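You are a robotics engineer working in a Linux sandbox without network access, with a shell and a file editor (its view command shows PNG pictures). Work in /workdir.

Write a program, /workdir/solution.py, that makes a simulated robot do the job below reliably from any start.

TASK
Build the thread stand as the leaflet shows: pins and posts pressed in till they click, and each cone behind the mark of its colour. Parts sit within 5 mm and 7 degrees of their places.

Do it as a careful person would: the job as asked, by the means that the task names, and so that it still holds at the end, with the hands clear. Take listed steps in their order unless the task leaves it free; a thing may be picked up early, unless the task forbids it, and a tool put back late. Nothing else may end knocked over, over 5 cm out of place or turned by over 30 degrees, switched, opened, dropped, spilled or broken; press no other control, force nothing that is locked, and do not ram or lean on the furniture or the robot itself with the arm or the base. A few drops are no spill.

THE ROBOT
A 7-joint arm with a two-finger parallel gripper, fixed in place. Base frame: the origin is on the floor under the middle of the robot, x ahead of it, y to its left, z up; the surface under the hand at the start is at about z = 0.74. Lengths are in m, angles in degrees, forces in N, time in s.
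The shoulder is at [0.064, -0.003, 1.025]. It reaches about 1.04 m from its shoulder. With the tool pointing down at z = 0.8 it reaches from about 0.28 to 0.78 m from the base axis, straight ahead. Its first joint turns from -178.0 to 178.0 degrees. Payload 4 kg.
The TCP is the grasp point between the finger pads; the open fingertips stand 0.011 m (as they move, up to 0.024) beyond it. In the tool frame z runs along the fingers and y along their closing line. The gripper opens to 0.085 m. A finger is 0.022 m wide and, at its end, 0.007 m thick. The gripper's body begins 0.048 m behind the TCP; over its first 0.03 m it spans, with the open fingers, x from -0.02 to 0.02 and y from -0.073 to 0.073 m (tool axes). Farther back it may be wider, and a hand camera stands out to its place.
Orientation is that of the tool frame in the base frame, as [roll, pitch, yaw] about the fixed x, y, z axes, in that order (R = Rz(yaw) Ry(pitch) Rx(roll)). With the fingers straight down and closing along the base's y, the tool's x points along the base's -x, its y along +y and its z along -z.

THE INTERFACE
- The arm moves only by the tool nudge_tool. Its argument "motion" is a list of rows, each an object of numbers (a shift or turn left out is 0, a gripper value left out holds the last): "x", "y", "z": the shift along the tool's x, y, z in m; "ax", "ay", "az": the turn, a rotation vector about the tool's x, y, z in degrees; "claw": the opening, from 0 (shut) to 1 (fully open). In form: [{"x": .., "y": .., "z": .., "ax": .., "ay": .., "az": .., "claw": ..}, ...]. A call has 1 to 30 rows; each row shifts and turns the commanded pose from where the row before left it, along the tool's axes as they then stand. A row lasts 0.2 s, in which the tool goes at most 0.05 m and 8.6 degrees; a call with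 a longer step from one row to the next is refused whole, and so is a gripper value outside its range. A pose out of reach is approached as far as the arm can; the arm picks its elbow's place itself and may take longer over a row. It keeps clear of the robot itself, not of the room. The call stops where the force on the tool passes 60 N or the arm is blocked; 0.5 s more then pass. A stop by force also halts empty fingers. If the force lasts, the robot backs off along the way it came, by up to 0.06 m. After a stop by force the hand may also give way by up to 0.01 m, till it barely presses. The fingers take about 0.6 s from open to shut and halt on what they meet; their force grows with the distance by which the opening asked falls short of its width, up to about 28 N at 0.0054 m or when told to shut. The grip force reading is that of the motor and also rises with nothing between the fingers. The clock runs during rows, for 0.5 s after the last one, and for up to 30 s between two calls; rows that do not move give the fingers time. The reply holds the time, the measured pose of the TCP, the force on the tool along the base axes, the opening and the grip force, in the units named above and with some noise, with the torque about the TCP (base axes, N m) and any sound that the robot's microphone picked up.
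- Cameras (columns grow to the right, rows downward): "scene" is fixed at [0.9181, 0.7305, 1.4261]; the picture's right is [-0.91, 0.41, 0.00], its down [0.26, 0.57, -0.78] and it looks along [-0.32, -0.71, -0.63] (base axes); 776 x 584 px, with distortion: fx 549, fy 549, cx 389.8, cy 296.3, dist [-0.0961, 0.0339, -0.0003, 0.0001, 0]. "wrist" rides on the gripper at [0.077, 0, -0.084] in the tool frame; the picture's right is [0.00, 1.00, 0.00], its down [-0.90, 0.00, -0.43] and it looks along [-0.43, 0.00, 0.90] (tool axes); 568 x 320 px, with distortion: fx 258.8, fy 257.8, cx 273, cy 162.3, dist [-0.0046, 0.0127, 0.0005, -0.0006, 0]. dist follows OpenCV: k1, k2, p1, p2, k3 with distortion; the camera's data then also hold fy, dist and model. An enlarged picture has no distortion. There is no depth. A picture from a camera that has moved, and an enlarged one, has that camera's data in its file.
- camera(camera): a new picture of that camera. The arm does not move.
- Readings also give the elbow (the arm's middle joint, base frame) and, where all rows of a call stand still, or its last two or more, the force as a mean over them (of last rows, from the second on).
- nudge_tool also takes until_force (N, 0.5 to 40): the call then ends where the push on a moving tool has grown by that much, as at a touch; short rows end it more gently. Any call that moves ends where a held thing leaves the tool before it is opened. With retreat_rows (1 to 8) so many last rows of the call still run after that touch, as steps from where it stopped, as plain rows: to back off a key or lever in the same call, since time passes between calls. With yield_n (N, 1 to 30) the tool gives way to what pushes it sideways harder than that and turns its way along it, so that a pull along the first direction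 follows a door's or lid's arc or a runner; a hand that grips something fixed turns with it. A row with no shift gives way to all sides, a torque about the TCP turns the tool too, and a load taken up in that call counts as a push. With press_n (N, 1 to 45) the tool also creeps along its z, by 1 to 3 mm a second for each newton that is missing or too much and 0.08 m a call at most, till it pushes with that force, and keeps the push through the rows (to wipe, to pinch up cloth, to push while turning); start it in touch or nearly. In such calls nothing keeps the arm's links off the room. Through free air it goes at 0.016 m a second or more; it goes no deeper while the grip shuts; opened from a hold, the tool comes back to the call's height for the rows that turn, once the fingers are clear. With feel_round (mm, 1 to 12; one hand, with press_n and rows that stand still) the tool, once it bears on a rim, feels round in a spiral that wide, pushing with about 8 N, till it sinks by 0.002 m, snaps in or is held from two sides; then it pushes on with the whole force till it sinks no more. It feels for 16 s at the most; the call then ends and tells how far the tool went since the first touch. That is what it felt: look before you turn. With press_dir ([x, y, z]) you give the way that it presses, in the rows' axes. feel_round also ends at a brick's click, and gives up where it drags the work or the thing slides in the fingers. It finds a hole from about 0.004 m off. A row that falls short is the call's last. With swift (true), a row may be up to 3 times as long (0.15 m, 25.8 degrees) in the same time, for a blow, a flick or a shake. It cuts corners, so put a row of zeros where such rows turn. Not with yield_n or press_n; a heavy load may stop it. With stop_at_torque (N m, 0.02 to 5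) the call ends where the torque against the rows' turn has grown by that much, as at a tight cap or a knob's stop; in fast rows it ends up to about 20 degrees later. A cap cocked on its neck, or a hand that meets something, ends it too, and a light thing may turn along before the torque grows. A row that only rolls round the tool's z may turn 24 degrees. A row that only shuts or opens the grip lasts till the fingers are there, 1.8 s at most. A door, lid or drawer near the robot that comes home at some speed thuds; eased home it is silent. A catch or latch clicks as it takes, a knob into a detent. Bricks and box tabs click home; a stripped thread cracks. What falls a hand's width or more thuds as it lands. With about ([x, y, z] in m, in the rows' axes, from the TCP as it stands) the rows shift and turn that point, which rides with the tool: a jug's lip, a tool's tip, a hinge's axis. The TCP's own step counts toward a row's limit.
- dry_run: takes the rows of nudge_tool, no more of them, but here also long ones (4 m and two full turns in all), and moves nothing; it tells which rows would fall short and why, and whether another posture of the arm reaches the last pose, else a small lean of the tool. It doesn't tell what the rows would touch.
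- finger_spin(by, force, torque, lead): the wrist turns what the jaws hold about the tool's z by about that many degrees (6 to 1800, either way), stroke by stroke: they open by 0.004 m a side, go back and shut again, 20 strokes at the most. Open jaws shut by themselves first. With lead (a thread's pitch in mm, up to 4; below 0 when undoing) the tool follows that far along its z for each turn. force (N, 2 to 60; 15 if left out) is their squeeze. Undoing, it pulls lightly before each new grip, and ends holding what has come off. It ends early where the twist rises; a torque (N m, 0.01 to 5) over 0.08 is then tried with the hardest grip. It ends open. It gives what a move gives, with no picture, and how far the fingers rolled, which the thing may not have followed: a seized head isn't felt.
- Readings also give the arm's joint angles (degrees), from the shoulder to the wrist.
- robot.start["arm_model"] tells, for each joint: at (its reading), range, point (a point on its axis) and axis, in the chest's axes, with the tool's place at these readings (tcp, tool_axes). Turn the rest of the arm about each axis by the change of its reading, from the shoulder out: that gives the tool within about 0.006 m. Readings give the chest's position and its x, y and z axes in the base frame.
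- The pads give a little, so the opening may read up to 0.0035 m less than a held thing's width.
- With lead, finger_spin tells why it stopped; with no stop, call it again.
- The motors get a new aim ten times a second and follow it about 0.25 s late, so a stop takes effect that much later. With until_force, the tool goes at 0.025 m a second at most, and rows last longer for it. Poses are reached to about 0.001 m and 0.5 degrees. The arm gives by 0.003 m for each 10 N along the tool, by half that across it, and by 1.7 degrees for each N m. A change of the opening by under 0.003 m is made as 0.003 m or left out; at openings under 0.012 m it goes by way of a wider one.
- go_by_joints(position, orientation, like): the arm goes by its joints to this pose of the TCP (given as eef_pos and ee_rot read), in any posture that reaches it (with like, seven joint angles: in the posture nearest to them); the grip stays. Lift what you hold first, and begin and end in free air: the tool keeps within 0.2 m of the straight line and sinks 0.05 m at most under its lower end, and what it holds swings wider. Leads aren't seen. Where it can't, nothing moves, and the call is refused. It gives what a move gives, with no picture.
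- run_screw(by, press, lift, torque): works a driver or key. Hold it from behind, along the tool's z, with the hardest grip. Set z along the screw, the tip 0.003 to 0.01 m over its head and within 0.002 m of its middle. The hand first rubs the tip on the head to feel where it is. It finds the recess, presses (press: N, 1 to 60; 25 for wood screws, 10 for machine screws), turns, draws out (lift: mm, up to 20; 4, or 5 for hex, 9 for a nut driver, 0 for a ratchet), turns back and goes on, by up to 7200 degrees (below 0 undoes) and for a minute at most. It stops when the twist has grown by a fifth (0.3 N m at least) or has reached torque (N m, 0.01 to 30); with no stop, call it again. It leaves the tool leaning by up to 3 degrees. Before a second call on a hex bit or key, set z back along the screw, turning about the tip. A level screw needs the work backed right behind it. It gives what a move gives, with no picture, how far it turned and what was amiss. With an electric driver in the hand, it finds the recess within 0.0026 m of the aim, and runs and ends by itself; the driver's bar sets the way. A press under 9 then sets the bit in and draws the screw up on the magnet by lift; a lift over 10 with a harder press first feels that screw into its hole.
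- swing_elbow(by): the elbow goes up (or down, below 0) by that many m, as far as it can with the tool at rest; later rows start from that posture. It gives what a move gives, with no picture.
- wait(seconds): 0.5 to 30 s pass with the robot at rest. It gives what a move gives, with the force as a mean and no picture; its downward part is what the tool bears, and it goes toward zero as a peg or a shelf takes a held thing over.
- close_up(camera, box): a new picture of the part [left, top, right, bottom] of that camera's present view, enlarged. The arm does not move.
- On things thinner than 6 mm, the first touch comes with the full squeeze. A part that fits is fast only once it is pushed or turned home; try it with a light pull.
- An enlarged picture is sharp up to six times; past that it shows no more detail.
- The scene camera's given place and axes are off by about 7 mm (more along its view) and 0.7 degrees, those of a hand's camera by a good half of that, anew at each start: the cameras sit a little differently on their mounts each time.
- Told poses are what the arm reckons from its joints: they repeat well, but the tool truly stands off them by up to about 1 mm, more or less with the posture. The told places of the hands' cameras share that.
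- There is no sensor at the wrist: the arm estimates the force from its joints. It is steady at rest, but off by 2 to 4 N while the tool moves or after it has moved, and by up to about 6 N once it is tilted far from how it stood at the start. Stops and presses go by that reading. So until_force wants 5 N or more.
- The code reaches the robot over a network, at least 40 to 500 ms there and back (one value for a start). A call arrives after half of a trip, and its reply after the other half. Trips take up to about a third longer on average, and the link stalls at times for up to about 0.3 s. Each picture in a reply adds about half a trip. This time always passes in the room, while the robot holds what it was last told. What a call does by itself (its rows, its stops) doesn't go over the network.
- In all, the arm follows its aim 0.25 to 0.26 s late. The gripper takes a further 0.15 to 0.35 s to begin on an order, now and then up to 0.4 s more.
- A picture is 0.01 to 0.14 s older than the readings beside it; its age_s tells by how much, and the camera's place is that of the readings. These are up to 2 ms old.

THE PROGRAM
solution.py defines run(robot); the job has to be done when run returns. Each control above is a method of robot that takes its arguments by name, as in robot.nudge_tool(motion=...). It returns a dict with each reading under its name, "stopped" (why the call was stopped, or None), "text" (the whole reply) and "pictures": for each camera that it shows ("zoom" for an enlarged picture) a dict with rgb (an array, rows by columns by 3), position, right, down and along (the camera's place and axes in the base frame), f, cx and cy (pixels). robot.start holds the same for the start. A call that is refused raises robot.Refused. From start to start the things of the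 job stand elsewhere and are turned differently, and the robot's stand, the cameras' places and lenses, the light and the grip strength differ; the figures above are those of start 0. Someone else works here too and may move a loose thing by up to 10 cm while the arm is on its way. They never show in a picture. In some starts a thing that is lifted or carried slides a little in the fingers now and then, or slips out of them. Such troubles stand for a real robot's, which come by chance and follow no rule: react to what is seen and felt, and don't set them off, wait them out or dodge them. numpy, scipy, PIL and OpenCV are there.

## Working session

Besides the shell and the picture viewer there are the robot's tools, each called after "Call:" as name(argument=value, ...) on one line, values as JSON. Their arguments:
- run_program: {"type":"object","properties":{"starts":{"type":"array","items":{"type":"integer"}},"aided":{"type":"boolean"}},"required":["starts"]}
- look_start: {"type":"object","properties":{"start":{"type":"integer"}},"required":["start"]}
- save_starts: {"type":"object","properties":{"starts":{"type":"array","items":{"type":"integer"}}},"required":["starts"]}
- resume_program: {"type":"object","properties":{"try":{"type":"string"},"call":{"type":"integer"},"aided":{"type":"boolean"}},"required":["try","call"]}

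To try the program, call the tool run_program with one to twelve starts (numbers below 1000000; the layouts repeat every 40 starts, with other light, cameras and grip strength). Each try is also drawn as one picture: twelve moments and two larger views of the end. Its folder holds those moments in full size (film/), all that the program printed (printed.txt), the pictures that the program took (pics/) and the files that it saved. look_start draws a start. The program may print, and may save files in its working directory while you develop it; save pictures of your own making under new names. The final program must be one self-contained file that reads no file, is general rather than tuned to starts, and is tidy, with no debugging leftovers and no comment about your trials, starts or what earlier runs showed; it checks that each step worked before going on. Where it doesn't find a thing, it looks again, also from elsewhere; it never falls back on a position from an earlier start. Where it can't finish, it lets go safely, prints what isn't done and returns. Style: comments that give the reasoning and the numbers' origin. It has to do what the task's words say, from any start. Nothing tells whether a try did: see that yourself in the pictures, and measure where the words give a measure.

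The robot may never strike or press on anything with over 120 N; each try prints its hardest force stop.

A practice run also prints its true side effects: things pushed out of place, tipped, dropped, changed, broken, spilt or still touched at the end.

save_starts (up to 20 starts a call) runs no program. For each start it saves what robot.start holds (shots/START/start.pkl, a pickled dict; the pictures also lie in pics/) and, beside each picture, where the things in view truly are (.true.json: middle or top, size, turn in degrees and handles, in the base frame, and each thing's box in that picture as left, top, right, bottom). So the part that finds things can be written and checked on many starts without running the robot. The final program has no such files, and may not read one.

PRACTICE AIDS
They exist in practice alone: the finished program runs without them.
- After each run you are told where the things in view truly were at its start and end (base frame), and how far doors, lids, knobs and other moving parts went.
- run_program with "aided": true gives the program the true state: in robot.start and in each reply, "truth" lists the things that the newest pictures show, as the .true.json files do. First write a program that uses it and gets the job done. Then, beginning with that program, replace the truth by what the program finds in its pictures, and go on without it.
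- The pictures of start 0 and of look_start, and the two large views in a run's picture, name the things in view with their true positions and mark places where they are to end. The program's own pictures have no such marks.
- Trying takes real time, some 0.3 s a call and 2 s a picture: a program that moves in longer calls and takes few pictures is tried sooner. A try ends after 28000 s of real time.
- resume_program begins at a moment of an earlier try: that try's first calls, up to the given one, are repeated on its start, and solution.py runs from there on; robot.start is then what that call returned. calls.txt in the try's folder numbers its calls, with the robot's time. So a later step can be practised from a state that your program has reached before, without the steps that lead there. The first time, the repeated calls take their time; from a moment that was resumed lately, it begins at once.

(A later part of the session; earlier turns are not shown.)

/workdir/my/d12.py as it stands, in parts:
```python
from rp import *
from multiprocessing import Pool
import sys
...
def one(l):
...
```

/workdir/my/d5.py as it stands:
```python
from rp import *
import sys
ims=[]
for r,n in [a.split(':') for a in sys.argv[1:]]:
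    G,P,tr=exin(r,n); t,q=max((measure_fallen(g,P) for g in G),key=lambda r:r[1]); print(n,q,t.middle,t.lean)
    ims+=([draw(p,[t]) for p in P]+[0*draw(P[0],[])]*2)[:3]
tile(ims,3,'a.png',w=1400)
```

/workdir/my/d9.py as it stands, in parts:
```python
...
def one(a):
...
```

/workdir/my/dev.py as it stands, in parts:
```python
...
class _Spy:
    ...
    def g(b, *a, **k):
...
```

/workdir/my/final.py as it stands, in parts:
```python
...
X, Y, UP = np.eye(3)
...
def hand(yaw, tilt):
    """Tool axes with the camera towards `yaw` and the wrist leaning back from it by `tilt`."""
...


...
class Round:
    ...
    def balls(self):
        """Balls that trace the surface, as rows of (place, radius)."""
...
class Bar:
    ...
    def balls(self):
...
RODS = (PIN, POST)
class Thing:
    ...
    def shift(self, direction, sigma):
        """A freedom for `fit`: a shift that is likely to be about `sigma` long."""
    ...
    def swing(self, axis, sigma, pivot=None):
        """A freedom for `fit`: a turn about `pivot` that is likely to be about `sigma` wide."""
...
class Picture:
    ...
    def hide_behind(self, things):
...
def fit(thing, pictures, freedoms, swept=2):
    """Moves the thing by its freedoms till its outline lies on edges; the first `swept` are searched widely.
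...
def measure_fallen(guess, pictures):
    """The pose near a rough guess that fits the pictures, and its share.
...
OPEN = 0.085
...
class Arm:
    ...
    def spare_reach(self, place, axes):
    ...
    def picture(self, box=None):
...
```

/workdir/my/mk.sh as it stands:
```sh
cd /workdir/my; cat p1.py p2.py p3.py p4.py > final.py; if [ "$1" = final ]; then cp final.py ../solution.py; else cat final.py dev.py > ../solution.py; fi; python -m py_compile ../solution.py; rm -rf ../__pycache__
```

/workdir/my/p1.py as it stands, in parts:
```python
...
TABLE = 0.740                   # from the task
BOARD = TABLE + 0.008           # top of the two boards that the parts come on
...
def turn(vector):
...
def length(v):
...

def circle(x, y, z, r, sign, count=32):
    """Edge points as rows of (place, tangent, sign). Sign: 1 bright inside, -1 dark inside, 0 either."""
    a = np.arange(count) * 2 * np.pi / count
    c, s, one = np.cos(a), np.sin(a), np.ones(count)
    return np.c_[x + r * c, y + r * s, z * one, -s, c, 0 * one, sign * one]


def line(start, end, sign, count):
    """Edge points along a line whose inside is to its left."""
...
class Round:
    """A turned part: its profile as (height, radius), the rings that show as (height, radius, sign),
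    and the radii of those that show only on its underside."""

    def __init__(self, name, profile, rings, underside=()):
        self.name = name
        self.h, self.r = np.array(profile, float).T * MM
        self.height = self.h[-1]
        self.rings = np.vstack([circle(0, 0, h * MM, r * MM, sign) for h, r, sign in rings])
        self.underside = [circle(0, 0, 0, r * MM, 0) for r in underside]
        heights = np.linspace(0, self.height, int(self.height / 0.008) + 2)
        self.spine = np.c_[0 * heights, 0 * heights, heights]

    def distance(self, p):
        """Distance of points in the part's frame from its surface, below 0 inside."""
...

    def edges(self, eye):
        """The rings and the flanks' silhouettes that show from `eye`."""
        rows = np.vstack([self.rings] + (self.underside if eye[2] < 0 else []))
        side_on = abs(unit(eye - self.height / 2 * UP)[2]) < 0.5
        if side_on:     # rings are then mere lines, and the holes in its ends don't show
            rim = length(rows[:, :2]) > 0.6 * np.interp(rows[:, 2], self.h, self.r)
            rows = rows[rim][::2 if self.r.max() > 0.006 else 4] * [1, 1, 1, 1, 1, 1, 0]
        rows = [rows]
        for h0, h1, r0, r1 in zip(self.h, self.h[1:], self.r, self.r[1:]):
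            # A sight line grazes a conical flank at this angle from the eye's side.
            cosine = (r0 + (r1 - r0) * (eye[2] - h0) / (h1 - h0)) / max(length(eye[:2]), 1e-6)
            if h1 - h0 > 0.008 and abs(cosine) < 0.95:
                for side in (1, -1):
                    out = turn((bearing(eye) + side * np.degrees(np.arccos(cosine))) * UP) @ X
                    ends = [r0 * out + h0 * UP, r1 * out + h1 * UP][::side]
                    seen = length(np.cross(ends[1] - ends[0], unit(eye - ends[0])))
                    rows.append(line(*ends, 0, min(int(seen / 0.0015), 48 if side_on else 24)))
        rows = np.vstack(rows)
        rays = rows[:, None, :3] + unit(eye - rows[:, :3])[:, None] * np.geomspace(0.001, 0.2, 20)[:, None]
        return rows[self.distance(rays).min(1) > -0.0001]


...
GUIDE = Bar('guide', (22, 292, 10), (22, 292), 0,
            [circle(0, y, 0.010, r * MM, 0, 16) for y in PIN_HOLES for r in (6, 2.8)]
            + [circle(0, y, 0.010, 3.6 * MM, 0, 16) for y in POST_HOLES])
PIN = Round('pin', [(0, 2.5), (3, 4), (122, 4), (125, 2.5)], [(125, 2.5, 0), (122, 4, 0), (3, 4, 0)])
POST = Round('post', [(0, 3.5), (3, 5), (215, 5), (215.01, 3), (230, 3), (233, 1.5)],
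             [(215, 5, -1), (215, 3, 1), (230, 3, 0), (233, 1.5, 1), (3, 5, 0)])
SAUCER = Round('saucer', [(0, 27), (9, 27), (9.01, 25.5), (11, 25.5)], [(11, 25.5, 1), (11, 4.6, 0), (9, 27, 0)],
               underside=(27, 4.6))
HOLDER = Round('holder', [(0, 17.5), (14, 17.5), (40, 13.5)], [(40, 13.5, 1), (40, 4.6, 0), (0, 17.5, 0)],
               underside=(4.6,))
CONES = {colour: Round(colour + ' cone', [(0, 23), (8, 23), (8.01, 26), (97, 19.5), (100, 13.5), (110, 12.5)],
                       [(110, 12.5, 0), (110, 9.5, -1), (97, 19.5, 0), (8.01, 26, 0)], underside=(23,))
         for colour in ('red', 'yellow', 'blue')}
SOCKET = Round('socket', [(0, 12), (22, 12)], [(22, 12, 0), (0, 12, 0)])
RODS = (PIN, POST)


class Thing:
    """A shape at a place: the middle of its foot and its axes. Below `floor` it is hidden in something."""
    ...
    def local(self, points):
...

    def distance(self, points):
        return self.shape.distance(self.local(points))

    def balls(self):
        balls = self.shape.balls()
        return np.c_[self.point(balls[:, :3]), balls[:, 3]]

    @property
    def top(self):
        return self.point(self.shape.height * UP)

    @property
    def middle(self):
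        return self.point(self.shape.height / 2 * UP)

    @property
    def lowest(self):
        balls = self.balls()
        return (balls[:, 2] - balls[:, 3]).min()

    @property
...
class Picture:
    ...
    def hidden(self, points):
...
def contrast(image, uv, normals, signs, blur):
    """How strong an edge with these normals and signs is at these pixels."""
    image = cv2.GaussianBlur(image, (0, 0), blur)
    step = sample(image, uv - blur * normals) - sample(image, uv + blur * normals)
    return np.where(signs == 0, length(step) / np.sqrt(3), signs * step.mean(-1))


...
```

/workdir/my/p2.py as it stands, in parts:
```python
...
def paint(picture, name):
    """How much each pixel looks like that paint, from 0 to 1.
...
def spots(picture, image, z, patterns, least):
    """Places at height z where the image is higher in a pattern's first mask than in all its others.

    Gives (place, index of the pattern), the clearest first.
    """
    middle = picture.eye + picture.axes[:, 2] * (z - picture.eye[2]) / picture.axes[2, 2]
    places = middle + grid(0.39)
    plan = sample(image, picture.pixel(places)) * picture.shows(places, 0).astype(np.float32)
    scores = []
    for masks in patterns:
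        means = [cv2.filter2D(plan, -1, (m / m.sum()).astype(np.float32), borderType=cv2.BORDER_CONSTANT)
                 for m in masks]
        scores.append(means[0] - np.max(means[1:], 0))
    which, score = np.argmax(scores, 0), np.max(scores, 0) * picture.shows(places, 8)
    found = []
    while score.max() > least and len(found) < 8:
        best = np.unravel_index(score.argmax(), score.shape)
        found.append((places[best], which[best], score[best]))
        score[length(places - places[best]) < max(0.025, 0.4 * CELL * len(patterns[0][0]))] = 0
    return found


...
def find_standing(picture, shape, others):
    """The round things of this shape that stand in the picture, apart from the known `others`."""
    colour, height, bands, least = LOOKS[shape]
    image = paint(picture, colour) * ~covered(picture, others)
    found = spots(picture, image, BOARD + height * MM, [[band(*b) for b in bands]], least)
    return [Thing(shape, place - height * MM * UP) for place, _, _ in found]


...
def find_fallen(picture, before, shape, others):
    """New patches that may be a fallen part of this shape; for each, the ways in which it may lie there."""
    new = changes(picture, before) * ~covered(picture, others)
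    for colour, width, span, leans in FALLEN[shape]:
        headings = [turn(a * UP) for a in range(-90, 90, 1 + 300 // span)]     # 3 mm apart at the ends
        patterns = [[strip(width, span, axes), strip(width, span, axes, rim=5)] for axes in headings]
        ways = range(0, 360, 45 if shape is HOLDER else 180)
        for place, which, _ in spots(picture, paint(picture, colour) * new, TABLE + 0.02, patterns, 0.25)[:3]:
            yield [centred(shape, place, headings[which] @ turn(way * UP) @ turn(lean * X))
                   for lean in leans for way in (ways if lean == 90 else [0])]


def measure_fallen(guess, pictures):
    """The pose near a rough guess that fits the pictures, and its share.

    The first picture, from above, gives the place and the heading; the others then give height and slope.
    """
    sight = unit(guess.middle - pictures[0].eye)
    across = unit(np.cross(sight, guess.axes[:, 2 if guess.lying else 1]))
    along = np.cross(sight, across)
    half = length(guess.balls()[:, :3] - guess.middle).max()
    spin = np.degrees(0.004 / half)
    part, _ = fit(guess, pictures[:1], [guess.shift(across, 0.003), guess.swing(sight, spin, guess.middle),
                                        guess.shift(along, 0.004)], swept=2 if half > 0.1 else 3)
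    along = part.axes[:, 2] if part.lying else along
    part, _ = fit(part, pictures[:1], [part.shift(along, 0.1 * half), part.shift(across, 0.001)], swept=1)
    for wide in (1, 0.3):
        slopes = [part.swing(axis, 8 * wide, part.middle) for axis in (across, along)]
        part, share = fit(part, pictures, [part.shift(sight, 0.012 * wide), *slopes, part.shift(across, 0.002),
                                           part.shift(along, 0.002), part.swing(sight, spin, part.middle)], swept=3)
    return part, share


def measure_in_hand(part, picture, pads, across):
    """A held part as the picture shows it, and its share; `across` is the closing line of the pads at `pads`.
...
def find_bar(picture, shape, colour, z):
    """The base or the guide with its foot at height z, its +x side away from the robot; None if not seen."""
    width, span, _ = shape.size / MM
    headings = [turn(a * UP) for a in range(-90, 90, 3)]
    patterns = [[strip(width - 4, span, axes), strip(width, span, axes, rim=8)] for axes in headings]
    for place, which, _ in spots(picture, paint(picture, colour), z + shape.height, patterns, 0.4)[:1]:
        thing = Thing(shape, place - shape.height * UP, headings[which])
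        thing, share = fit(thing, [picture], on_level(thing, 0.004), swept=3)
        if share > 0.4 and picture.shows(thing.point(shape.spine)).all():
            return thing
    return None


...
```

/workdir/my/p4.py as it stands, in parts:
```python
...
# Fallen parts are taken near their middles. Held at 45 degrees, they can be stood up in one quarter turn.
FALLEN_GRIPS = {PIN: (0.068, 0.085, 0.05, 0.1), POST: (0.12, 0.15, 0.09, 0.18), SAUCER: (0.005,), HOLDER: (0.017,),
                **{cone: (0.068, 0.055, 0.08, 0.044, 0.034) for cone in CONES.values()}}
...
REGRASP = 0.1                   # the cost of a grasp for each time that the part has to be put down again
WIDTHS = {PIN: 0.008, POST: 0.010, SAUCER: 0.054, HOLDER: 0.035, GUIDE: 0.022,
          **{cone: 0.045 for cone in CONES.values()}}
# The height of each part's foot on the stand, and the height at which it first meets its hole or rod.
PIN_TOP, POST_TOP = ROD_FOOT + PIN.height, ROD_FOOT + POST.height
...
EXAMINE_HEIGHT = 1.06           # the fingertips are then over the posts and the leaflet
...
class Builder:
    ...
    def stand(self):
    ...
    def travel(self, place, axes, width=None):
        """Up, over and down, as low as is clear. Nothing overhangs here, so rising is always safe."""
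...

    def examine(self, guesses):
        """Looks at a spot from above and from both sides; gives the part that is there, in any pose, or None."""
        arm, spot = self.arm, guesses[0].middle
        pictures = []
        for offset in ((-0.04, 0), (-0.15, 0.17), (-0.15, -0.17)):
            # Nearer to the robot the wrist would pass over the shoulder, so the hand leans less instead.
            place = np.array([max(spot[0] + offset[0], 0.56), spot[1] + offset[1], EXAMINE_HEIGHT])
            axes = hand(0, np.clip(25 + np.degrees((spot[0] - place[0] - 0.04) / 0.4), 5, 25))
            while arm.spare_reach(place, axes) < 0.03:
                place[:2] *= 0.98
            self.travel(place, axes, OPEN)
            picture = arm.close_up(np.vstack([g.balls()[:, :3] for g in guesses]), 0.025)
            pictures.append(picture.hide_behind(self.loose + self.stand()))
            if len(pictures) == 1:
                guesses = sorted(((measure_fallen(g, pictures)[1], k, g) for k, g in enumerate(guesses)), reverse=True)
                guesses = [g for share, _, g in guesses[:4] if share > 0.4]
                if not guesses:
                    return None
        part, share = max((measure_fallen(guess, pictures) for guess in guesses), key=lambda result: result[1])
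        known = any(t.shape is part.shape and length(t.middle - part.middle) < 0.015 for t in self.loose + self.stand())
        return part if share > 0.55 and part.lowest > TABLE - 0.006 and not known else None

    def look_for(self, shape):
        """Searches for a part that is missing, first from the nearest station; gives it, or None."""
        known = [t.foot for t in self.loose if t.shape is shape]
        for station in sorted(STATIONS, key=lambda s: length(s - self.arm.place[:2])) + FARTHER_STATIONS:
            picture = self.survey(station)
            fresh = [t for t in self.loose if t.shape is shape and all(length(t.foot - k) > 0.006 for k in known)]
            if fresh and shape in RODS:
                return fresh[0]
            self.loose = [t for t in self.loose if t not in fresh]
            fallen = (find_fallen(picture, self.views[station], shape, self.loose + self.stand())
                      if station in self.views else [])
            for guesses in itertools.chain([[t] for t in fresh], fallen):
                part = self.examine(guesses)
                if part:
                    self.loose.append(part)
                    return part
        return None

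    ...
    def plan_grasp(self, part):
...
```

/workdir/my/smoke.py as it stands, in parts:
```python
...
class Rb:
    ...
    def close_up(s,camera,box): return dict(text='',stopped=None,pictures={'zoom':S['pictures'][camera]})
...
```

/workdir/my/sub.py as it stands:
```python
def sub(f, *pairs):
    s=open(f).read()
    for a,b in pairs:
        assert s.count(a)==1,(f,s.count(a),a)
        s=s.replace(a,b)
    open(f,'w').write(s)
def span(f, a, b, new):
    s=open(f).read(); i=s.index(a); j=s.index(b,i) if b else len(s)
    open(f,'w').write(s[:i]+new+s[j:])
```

View /workdir/my/a.png

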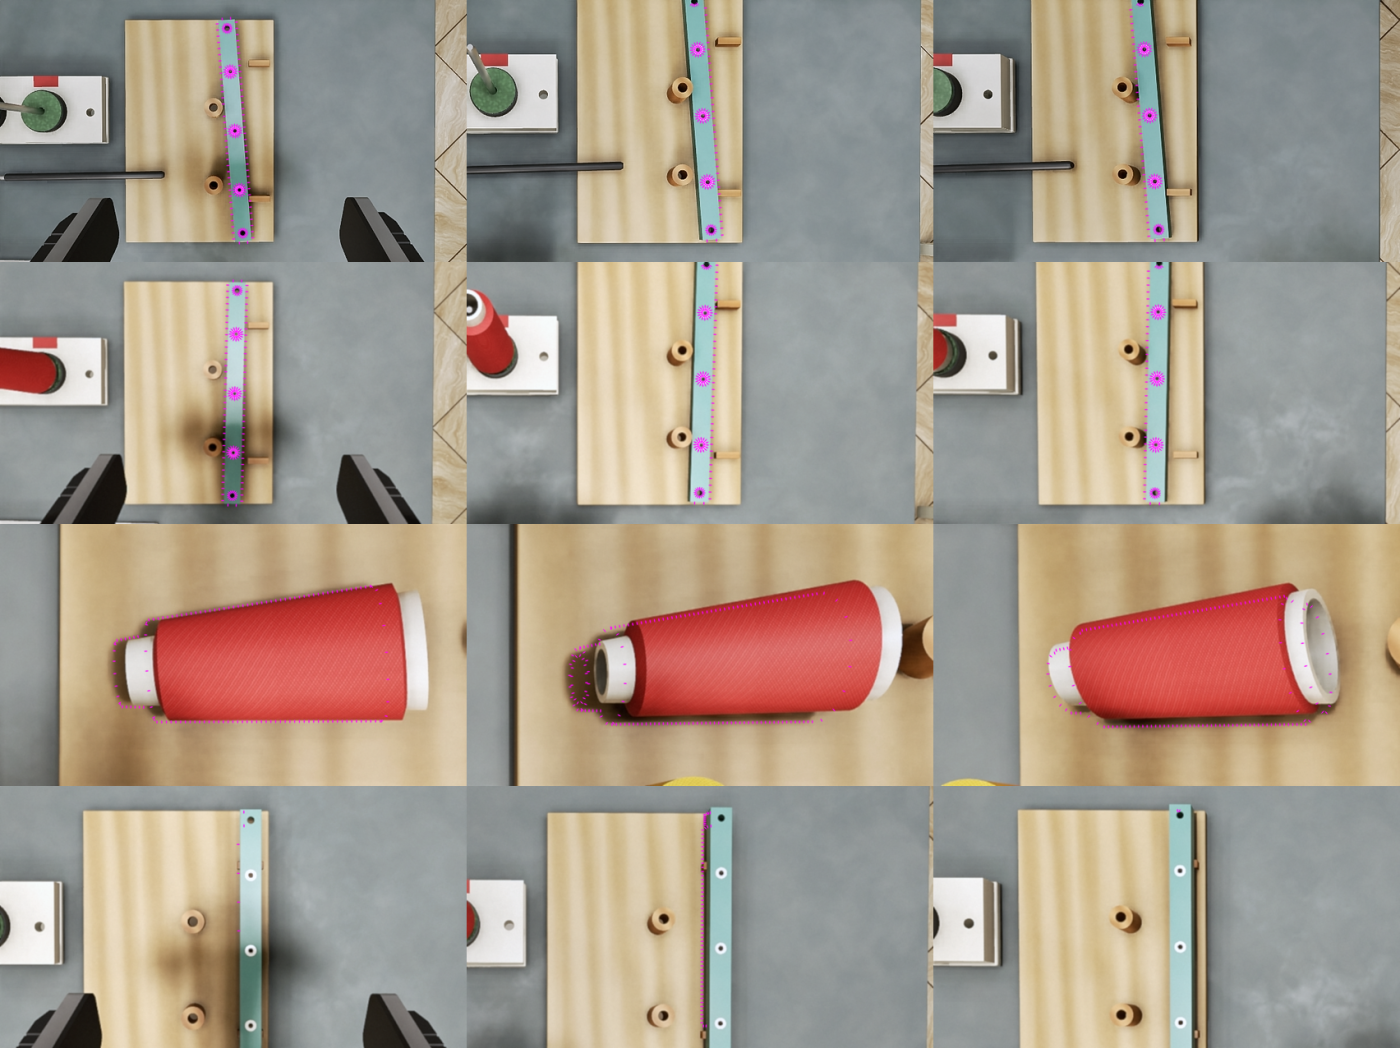

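```bash
cd /workdir/my; cat > ed6.py <<'EOF'
from sub import *
sub('p1.py',
('''Sign: 1 bright inside, -1 dark inside, 0 either."""''','''Sign: 1 bright inside, -1 dark inside, 0 either, or HUE."""'''),
("def circle(x, y","HUE = 2                         # the sign of an edge at which the colour changes, as it doesn't at a shadow's\n\n\ndef circle(x, y"),
('''    and the radii of those that show only on its underside."""

    def __init__(self, name, profile, rings, underside=()):
        self.name = name
''','''    the radii of those that show only on its underside, and the sign of its flanks."""

    def __init__(self, name, profile, rings, underside=(), flanks=0):
        self.name, self.flanks = name, flanks
'''),
("rows.append(line(*ends, 0, min(","rows.append(line(*ends, self.flanks, min("),
("(8.01, 26, 0)], underside=(23,))","(8.01, 26, 0)], underside=(23,), flanks=HUE)"),
("    return np.where(signs == 0, length(step) / np.sqrt(3), signs * step.mean(-1))\n",
"""    light = step.mean(-1)
    return np.select([signs == 0, signs == HUE], [length(step) / np.sqrt(3), length(step - light[..., None])], signs * light)
"""),
("""    def edges(self, eye):
        rows = self.shape.edges(self.local(eye))""","""    @property
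    def flipped(self):
        return Thing(self.shape, self.top, self.axes @ turn(180 * X))

    def edges(self, eye):
        rows = self.shape.edges(self.local(eye))"""))
sub('p2.py',
("""        for place, which, _ in spots(picture, paint(picture, colour) * new, TABLE + 0.02, patterns, 0.25)[:3]:
""","""        z = BOARD + min(WIDTHS[shape], shape.height) / 2 - 0.004
        for place, which in spots(picture, paint(picture, colour) * new, z, patterns, 0.25)[:3]:
"""),
("found.append((places[best], which[best], score[best]))","found.append((places[best], which[best]))"),
("for place, _, _ in found]","for place, _ in found]"),
("for place, which, _ in spots(picture, paint(picture, colour), z","for place, which in spots(picture, paint(picture, colour), z"),
("""spin, part.middle)], swept=3)
    return part, share
""","""spin, part.middle)], swept=3)
    # What would be sunk in the table, or is mostly hidden, is some other thing's shadow.
    in_sight = np.mean([np.mean(~picture.hidden(part.edges(picture.eye)[0])) for picture in pictures])
    return part, share * min(in_sight / 0.6, 1) * (len(pictures) == 1 or part.lowest > TABLE - 0.005)
"""))
sub('p4.py',("""WIDTHS = {PIN: 0.008, POST: 0.010, SAUCER: 0.054, HOLDER: 0.035, GUIDE: 0.022,
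          **{cone: 0.045 for cone in CONES.values()}}
""",""),
("share > 0.55 and part.lowest > TABLE - 0.006 and not known","share > 0.55 and not known"))
sub('p1.py',("RODS = (PIN, POST)\n","""RODS = (PIN, POST)
WIDTHS = {PIN: 0.008, POST: 0.010, SAUCER: 0.054, HOLDER: 0.035, GUIDE: 0.022,       # between the pads
          **{cone: 0.045 for cone in CONES.values()}}
"""))
EOF
python ed6.py; sh mk.sh; python d12.py cone post pin; python d9.py 023_start20[04] | grep cone
```

```text
pin False 138:51 0.46 z33
pin True 138:50 0.77(0.56) e0,-0,0 l90/90
post False 136:222 0.51 z27; 136:353 0.38 z21; 136:498 0.40 z-0; 136:701 0.44 z21; 137:291 0.50 z-4; 137:292 0.58 z4; 137:429 0.43 z22; 137:482 0.53 z-3; 137:560 0.43 z22; 137:575 0.22 z3; 137:621 0.44 z22; 137:705 0.42 z21; 137:776 0.00 z-8
post True 136:211 0.69(0.00) e-1,1,-1 l87/87; 137:290 0.72(0.66) e-0,-1,-1 l86/93; 137:523 0.79(0.75) e-1,-1,-0 l87/93; 137:629 0.76(0.75) e-0,-1,-0 l93/93
red cone True 136:151 0.62(0.40) e-1,2,-2 l95/94; 136:162 0.77(0.00) e-1,1,-1 l94/94; 137:268 0.86(0.41) e-0,-0,-1 l94/94
yellow cone True 200:103 0.41(0.36) e1,-3,1 l94/94; 200:104 0.77(0.39) e-0,0,2 l95/94; 200:113 0.62(0.32) e0,-1,1 l94/94
is_seated cone 6 old [0.81 0.82 0.88] new [0.84 0.88 0.94 0.98] moved>1mm 0 t 0.11 0.19
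measure_in_hand cone 12 old [0.44 0.72 0.8 ] new [0.72 0.75 0.91 0.93] moved>1mm 1 t 0.15 0.24
measure_loose cone 12 old [0.82 0.84 0.86] new [0.96 0.97 0.98 0.99] moved>1mm 0 t 0.11 0.19
near cone 18 old [0.25 0.65 0.8 ] new [0.26 0.67 0.91 0.93] moved>1mm 0 t 0.12 0.21
```

```bash
cd /workdir/my; cat > ed7.py <<'EOF'
from sub import *
span('p2.py',"    for wide in (1, 0.3):","    # What would be sunk","""    for wide in (1, 0, 0.3):        # heights and slopes are searched, then the place, then the first again
        slopes = [part.swing(axis, max(8 * wide, 1), part.middle) for axis in (across, along)]
        shifts = [part.shift(across, 0.0015), part.shift(along, 0.002)]
        part, share = fit(part, pictures, [part.shift(sight, max(0.012 * wide, 0.003)),
                                           *(slopes + shifts if wide else shifts + slopes),
                                           part.swing(sight, spin, part.middle)], swept=3)
""")
EOF
python ed7.py; sh mk.sh; python d12.py cone post pin holder; python d5.py 022_start200:103 022_start200:113
```

```text
holder False 137:102 0.23 z10; 137:106 0.00 z-16; 137:107 0.21 z8; 137:109 0.17 z2; 137:110 0.00 z-19; 137:128 0.31 z-4; 137:152 0.37 z-4; 137:176 0.23 z4; 137:206 0.27 z1; 137:236 0.34 z3; 137:242 0.39 z-5
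holder True 136:121 0.88(0.00) e-1,1,0 l0/0; 136:138 0.90(0.00) e-1,1,0 l0/0; 137:101 0.78(0.25) e-1,-1,1 l98/98; 137:198 0.61(0.33) e-1,-1,1 l98/98
pin False 138:51 0.47 z33
pin True 138:50 0.75(0.56) e0,-0,0 l90/90
post False 136:222 0.52 z16; 136:353 0.38 z21; 136:498 0.39 z-0; 136:701 0.44 z21; 137:291 0.50 z-4; 137:292 0.57 z4; 137:429 0.43 z22; 137:482 0.56 z-3; 137:560 0.43 z22; 137:575 0.22 z4; 137:621 0.44 z22; 137:705 0.42 z21; 137:776 0.00 z-8
post True 136:211 0.68(0.00) e-1,1,-1 l87/87; 137:290 0.70(0.70) e-0,-3,0 l87/93; 137:523 0.81(0.75) e-1,-1,-0 l87/93; 137:629 0.77(0.75) e-0,-0,-0 l93/93
red cone True 136:151 0.88(0.40) e-1,0,-1 l94/94; 136:162 0.77(0.00) e-1,1,-1 l94/94; 137:268 0.87(0.42) e-0,-0,-1 l94/94
yellow cone True 200:103 0.56(0.37) e1,-1,2 l94/94; 200:104 0.77(0.38) e-0,0,2 l95/94; 200:113 0.69(0.34) e-0,0,2 l95/94
103 0.5586206896551724 [0.6155 0.2015 0.7728] 94.32050992539455
113 0.6864988558352403 [0.6147 0.2033 0.7729] 95.1286327773556
```

View /workdir/my/a.png

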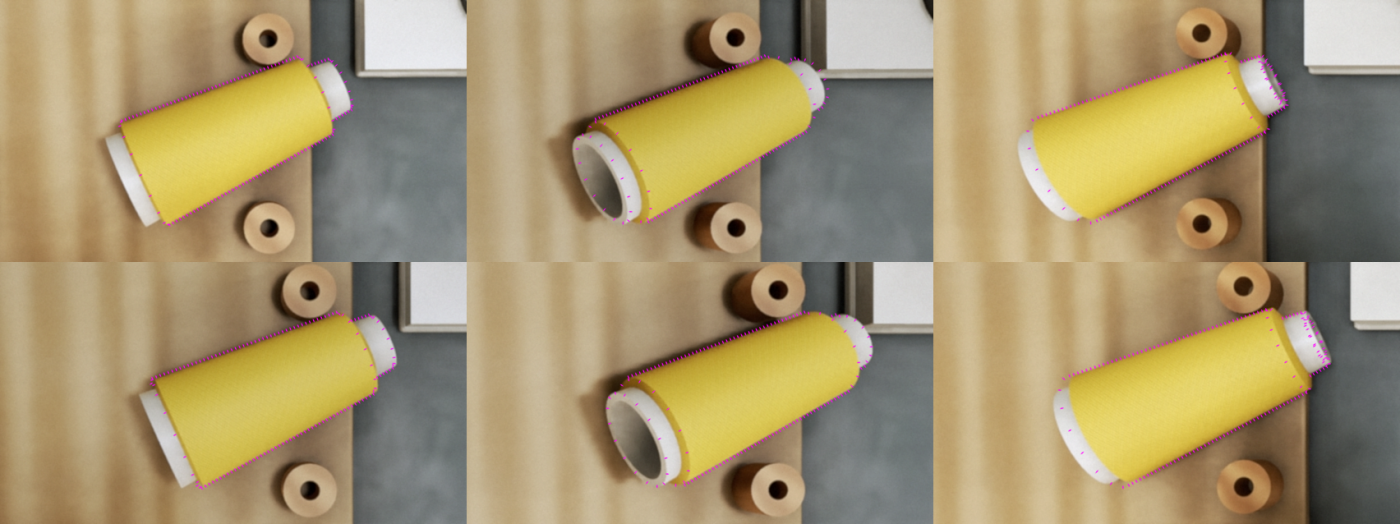

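```bash
cd /workdir/my; cat > ed8.py <<'EOF'
from sub import *
span('p4.py',"    def examine(self","    def look_for(",'''    def look_down(self, spot, offset=(-0.04, 0)):
        """Takes the camera over a spot, or to one side of it."""
        # Nearer to the robot the wrist would pass over the shoulder, so the hand leans less instead.
        place = np.array([max(spot[0] + offset[0], 0.56), spot[1] + offset[1], EXAMINE_HEIGHT])
        axes = hand(0, np.clip(25 + np.degrees((spot[0] - place[0] - 0.04) / 0.4), 5, 25))
        while self.arm.spare_reach(place, axes) < 0.03:
            place[:2] *= 0.98
        self.travel(place, axes, OPEN)

    def examine(self, guesses):
        """Looks at a spot from above and from both sides; gives the part that is there, in any pose, or None."""
        spot, pictures = guesses[0].middle, []
        for offset in ((-0.04, 0), (-0.15, 0.17), (-0.15, -0.17)):
            self.look_down(spot, offset)
            picture = self.arm.close_up(np.vstack([g.balls()[:, :3] for g in guesses]), 0.025)
            pictures.append(picture.hide_behind(self.loose + self.stand()))
            if len(pictures) == 1:
                guesses = sorted(((measure_fallen(g, pictures)[1], k, g) for k, g in enumerate(guesses)), reverse=True)
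                guesses = [g for share, _, g in guesses[:4] if share > 0.4]
                if not guesses:
                    return None
        part, share = max((measure_fallen(guess, pictures) for guess in guesses), key=lambda result: result[1])
        known = any(t.shape is part.shape and length(t.middle - part.middle) < 0.015 for t in self.loose + self.stand())
        if known or share < (0.62 if part.shape in RODS else 0.5):       # any long edge looks a little like a rod
            return None
        return self.orient(part) if part.shape in RODS else part

    def orient(self, rod):
        """Decides which end of a lying rod is its top: a pin's handier end, a post's thin one."""
        both = rod, rod.flipped
        if rod.shape is PIN:
            return min(both, key=lambda r: (self.plan_grasp(r) or [np.inf])[-1])
        self.look_down(rod.middle)
        ends = [self.arm.close_up(r.top, 0.02) for r in both]
        along = rod.axes[:, 2]
        freedoms = [rod.shift(along, 0.003), rod.shift(np.cross(along, UP), 0.0007), rod.swing(UP, 0.3, rod.middle)]
        return max(both, key=lambda r: fit(r, ends, freedoms, swept=3)[1])

''')
sub('p4.py',("PIN: (0.068, 0.085, 0.05, 0.1), POST","PIN: (0.068, 0.085, 0.05, 0.1, 0.114), POST"))
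EOF
python ed8.py; sh mk.sh; python smoke.py
```

```text
Stopped, because the base was not found. Not in place: everything.
```

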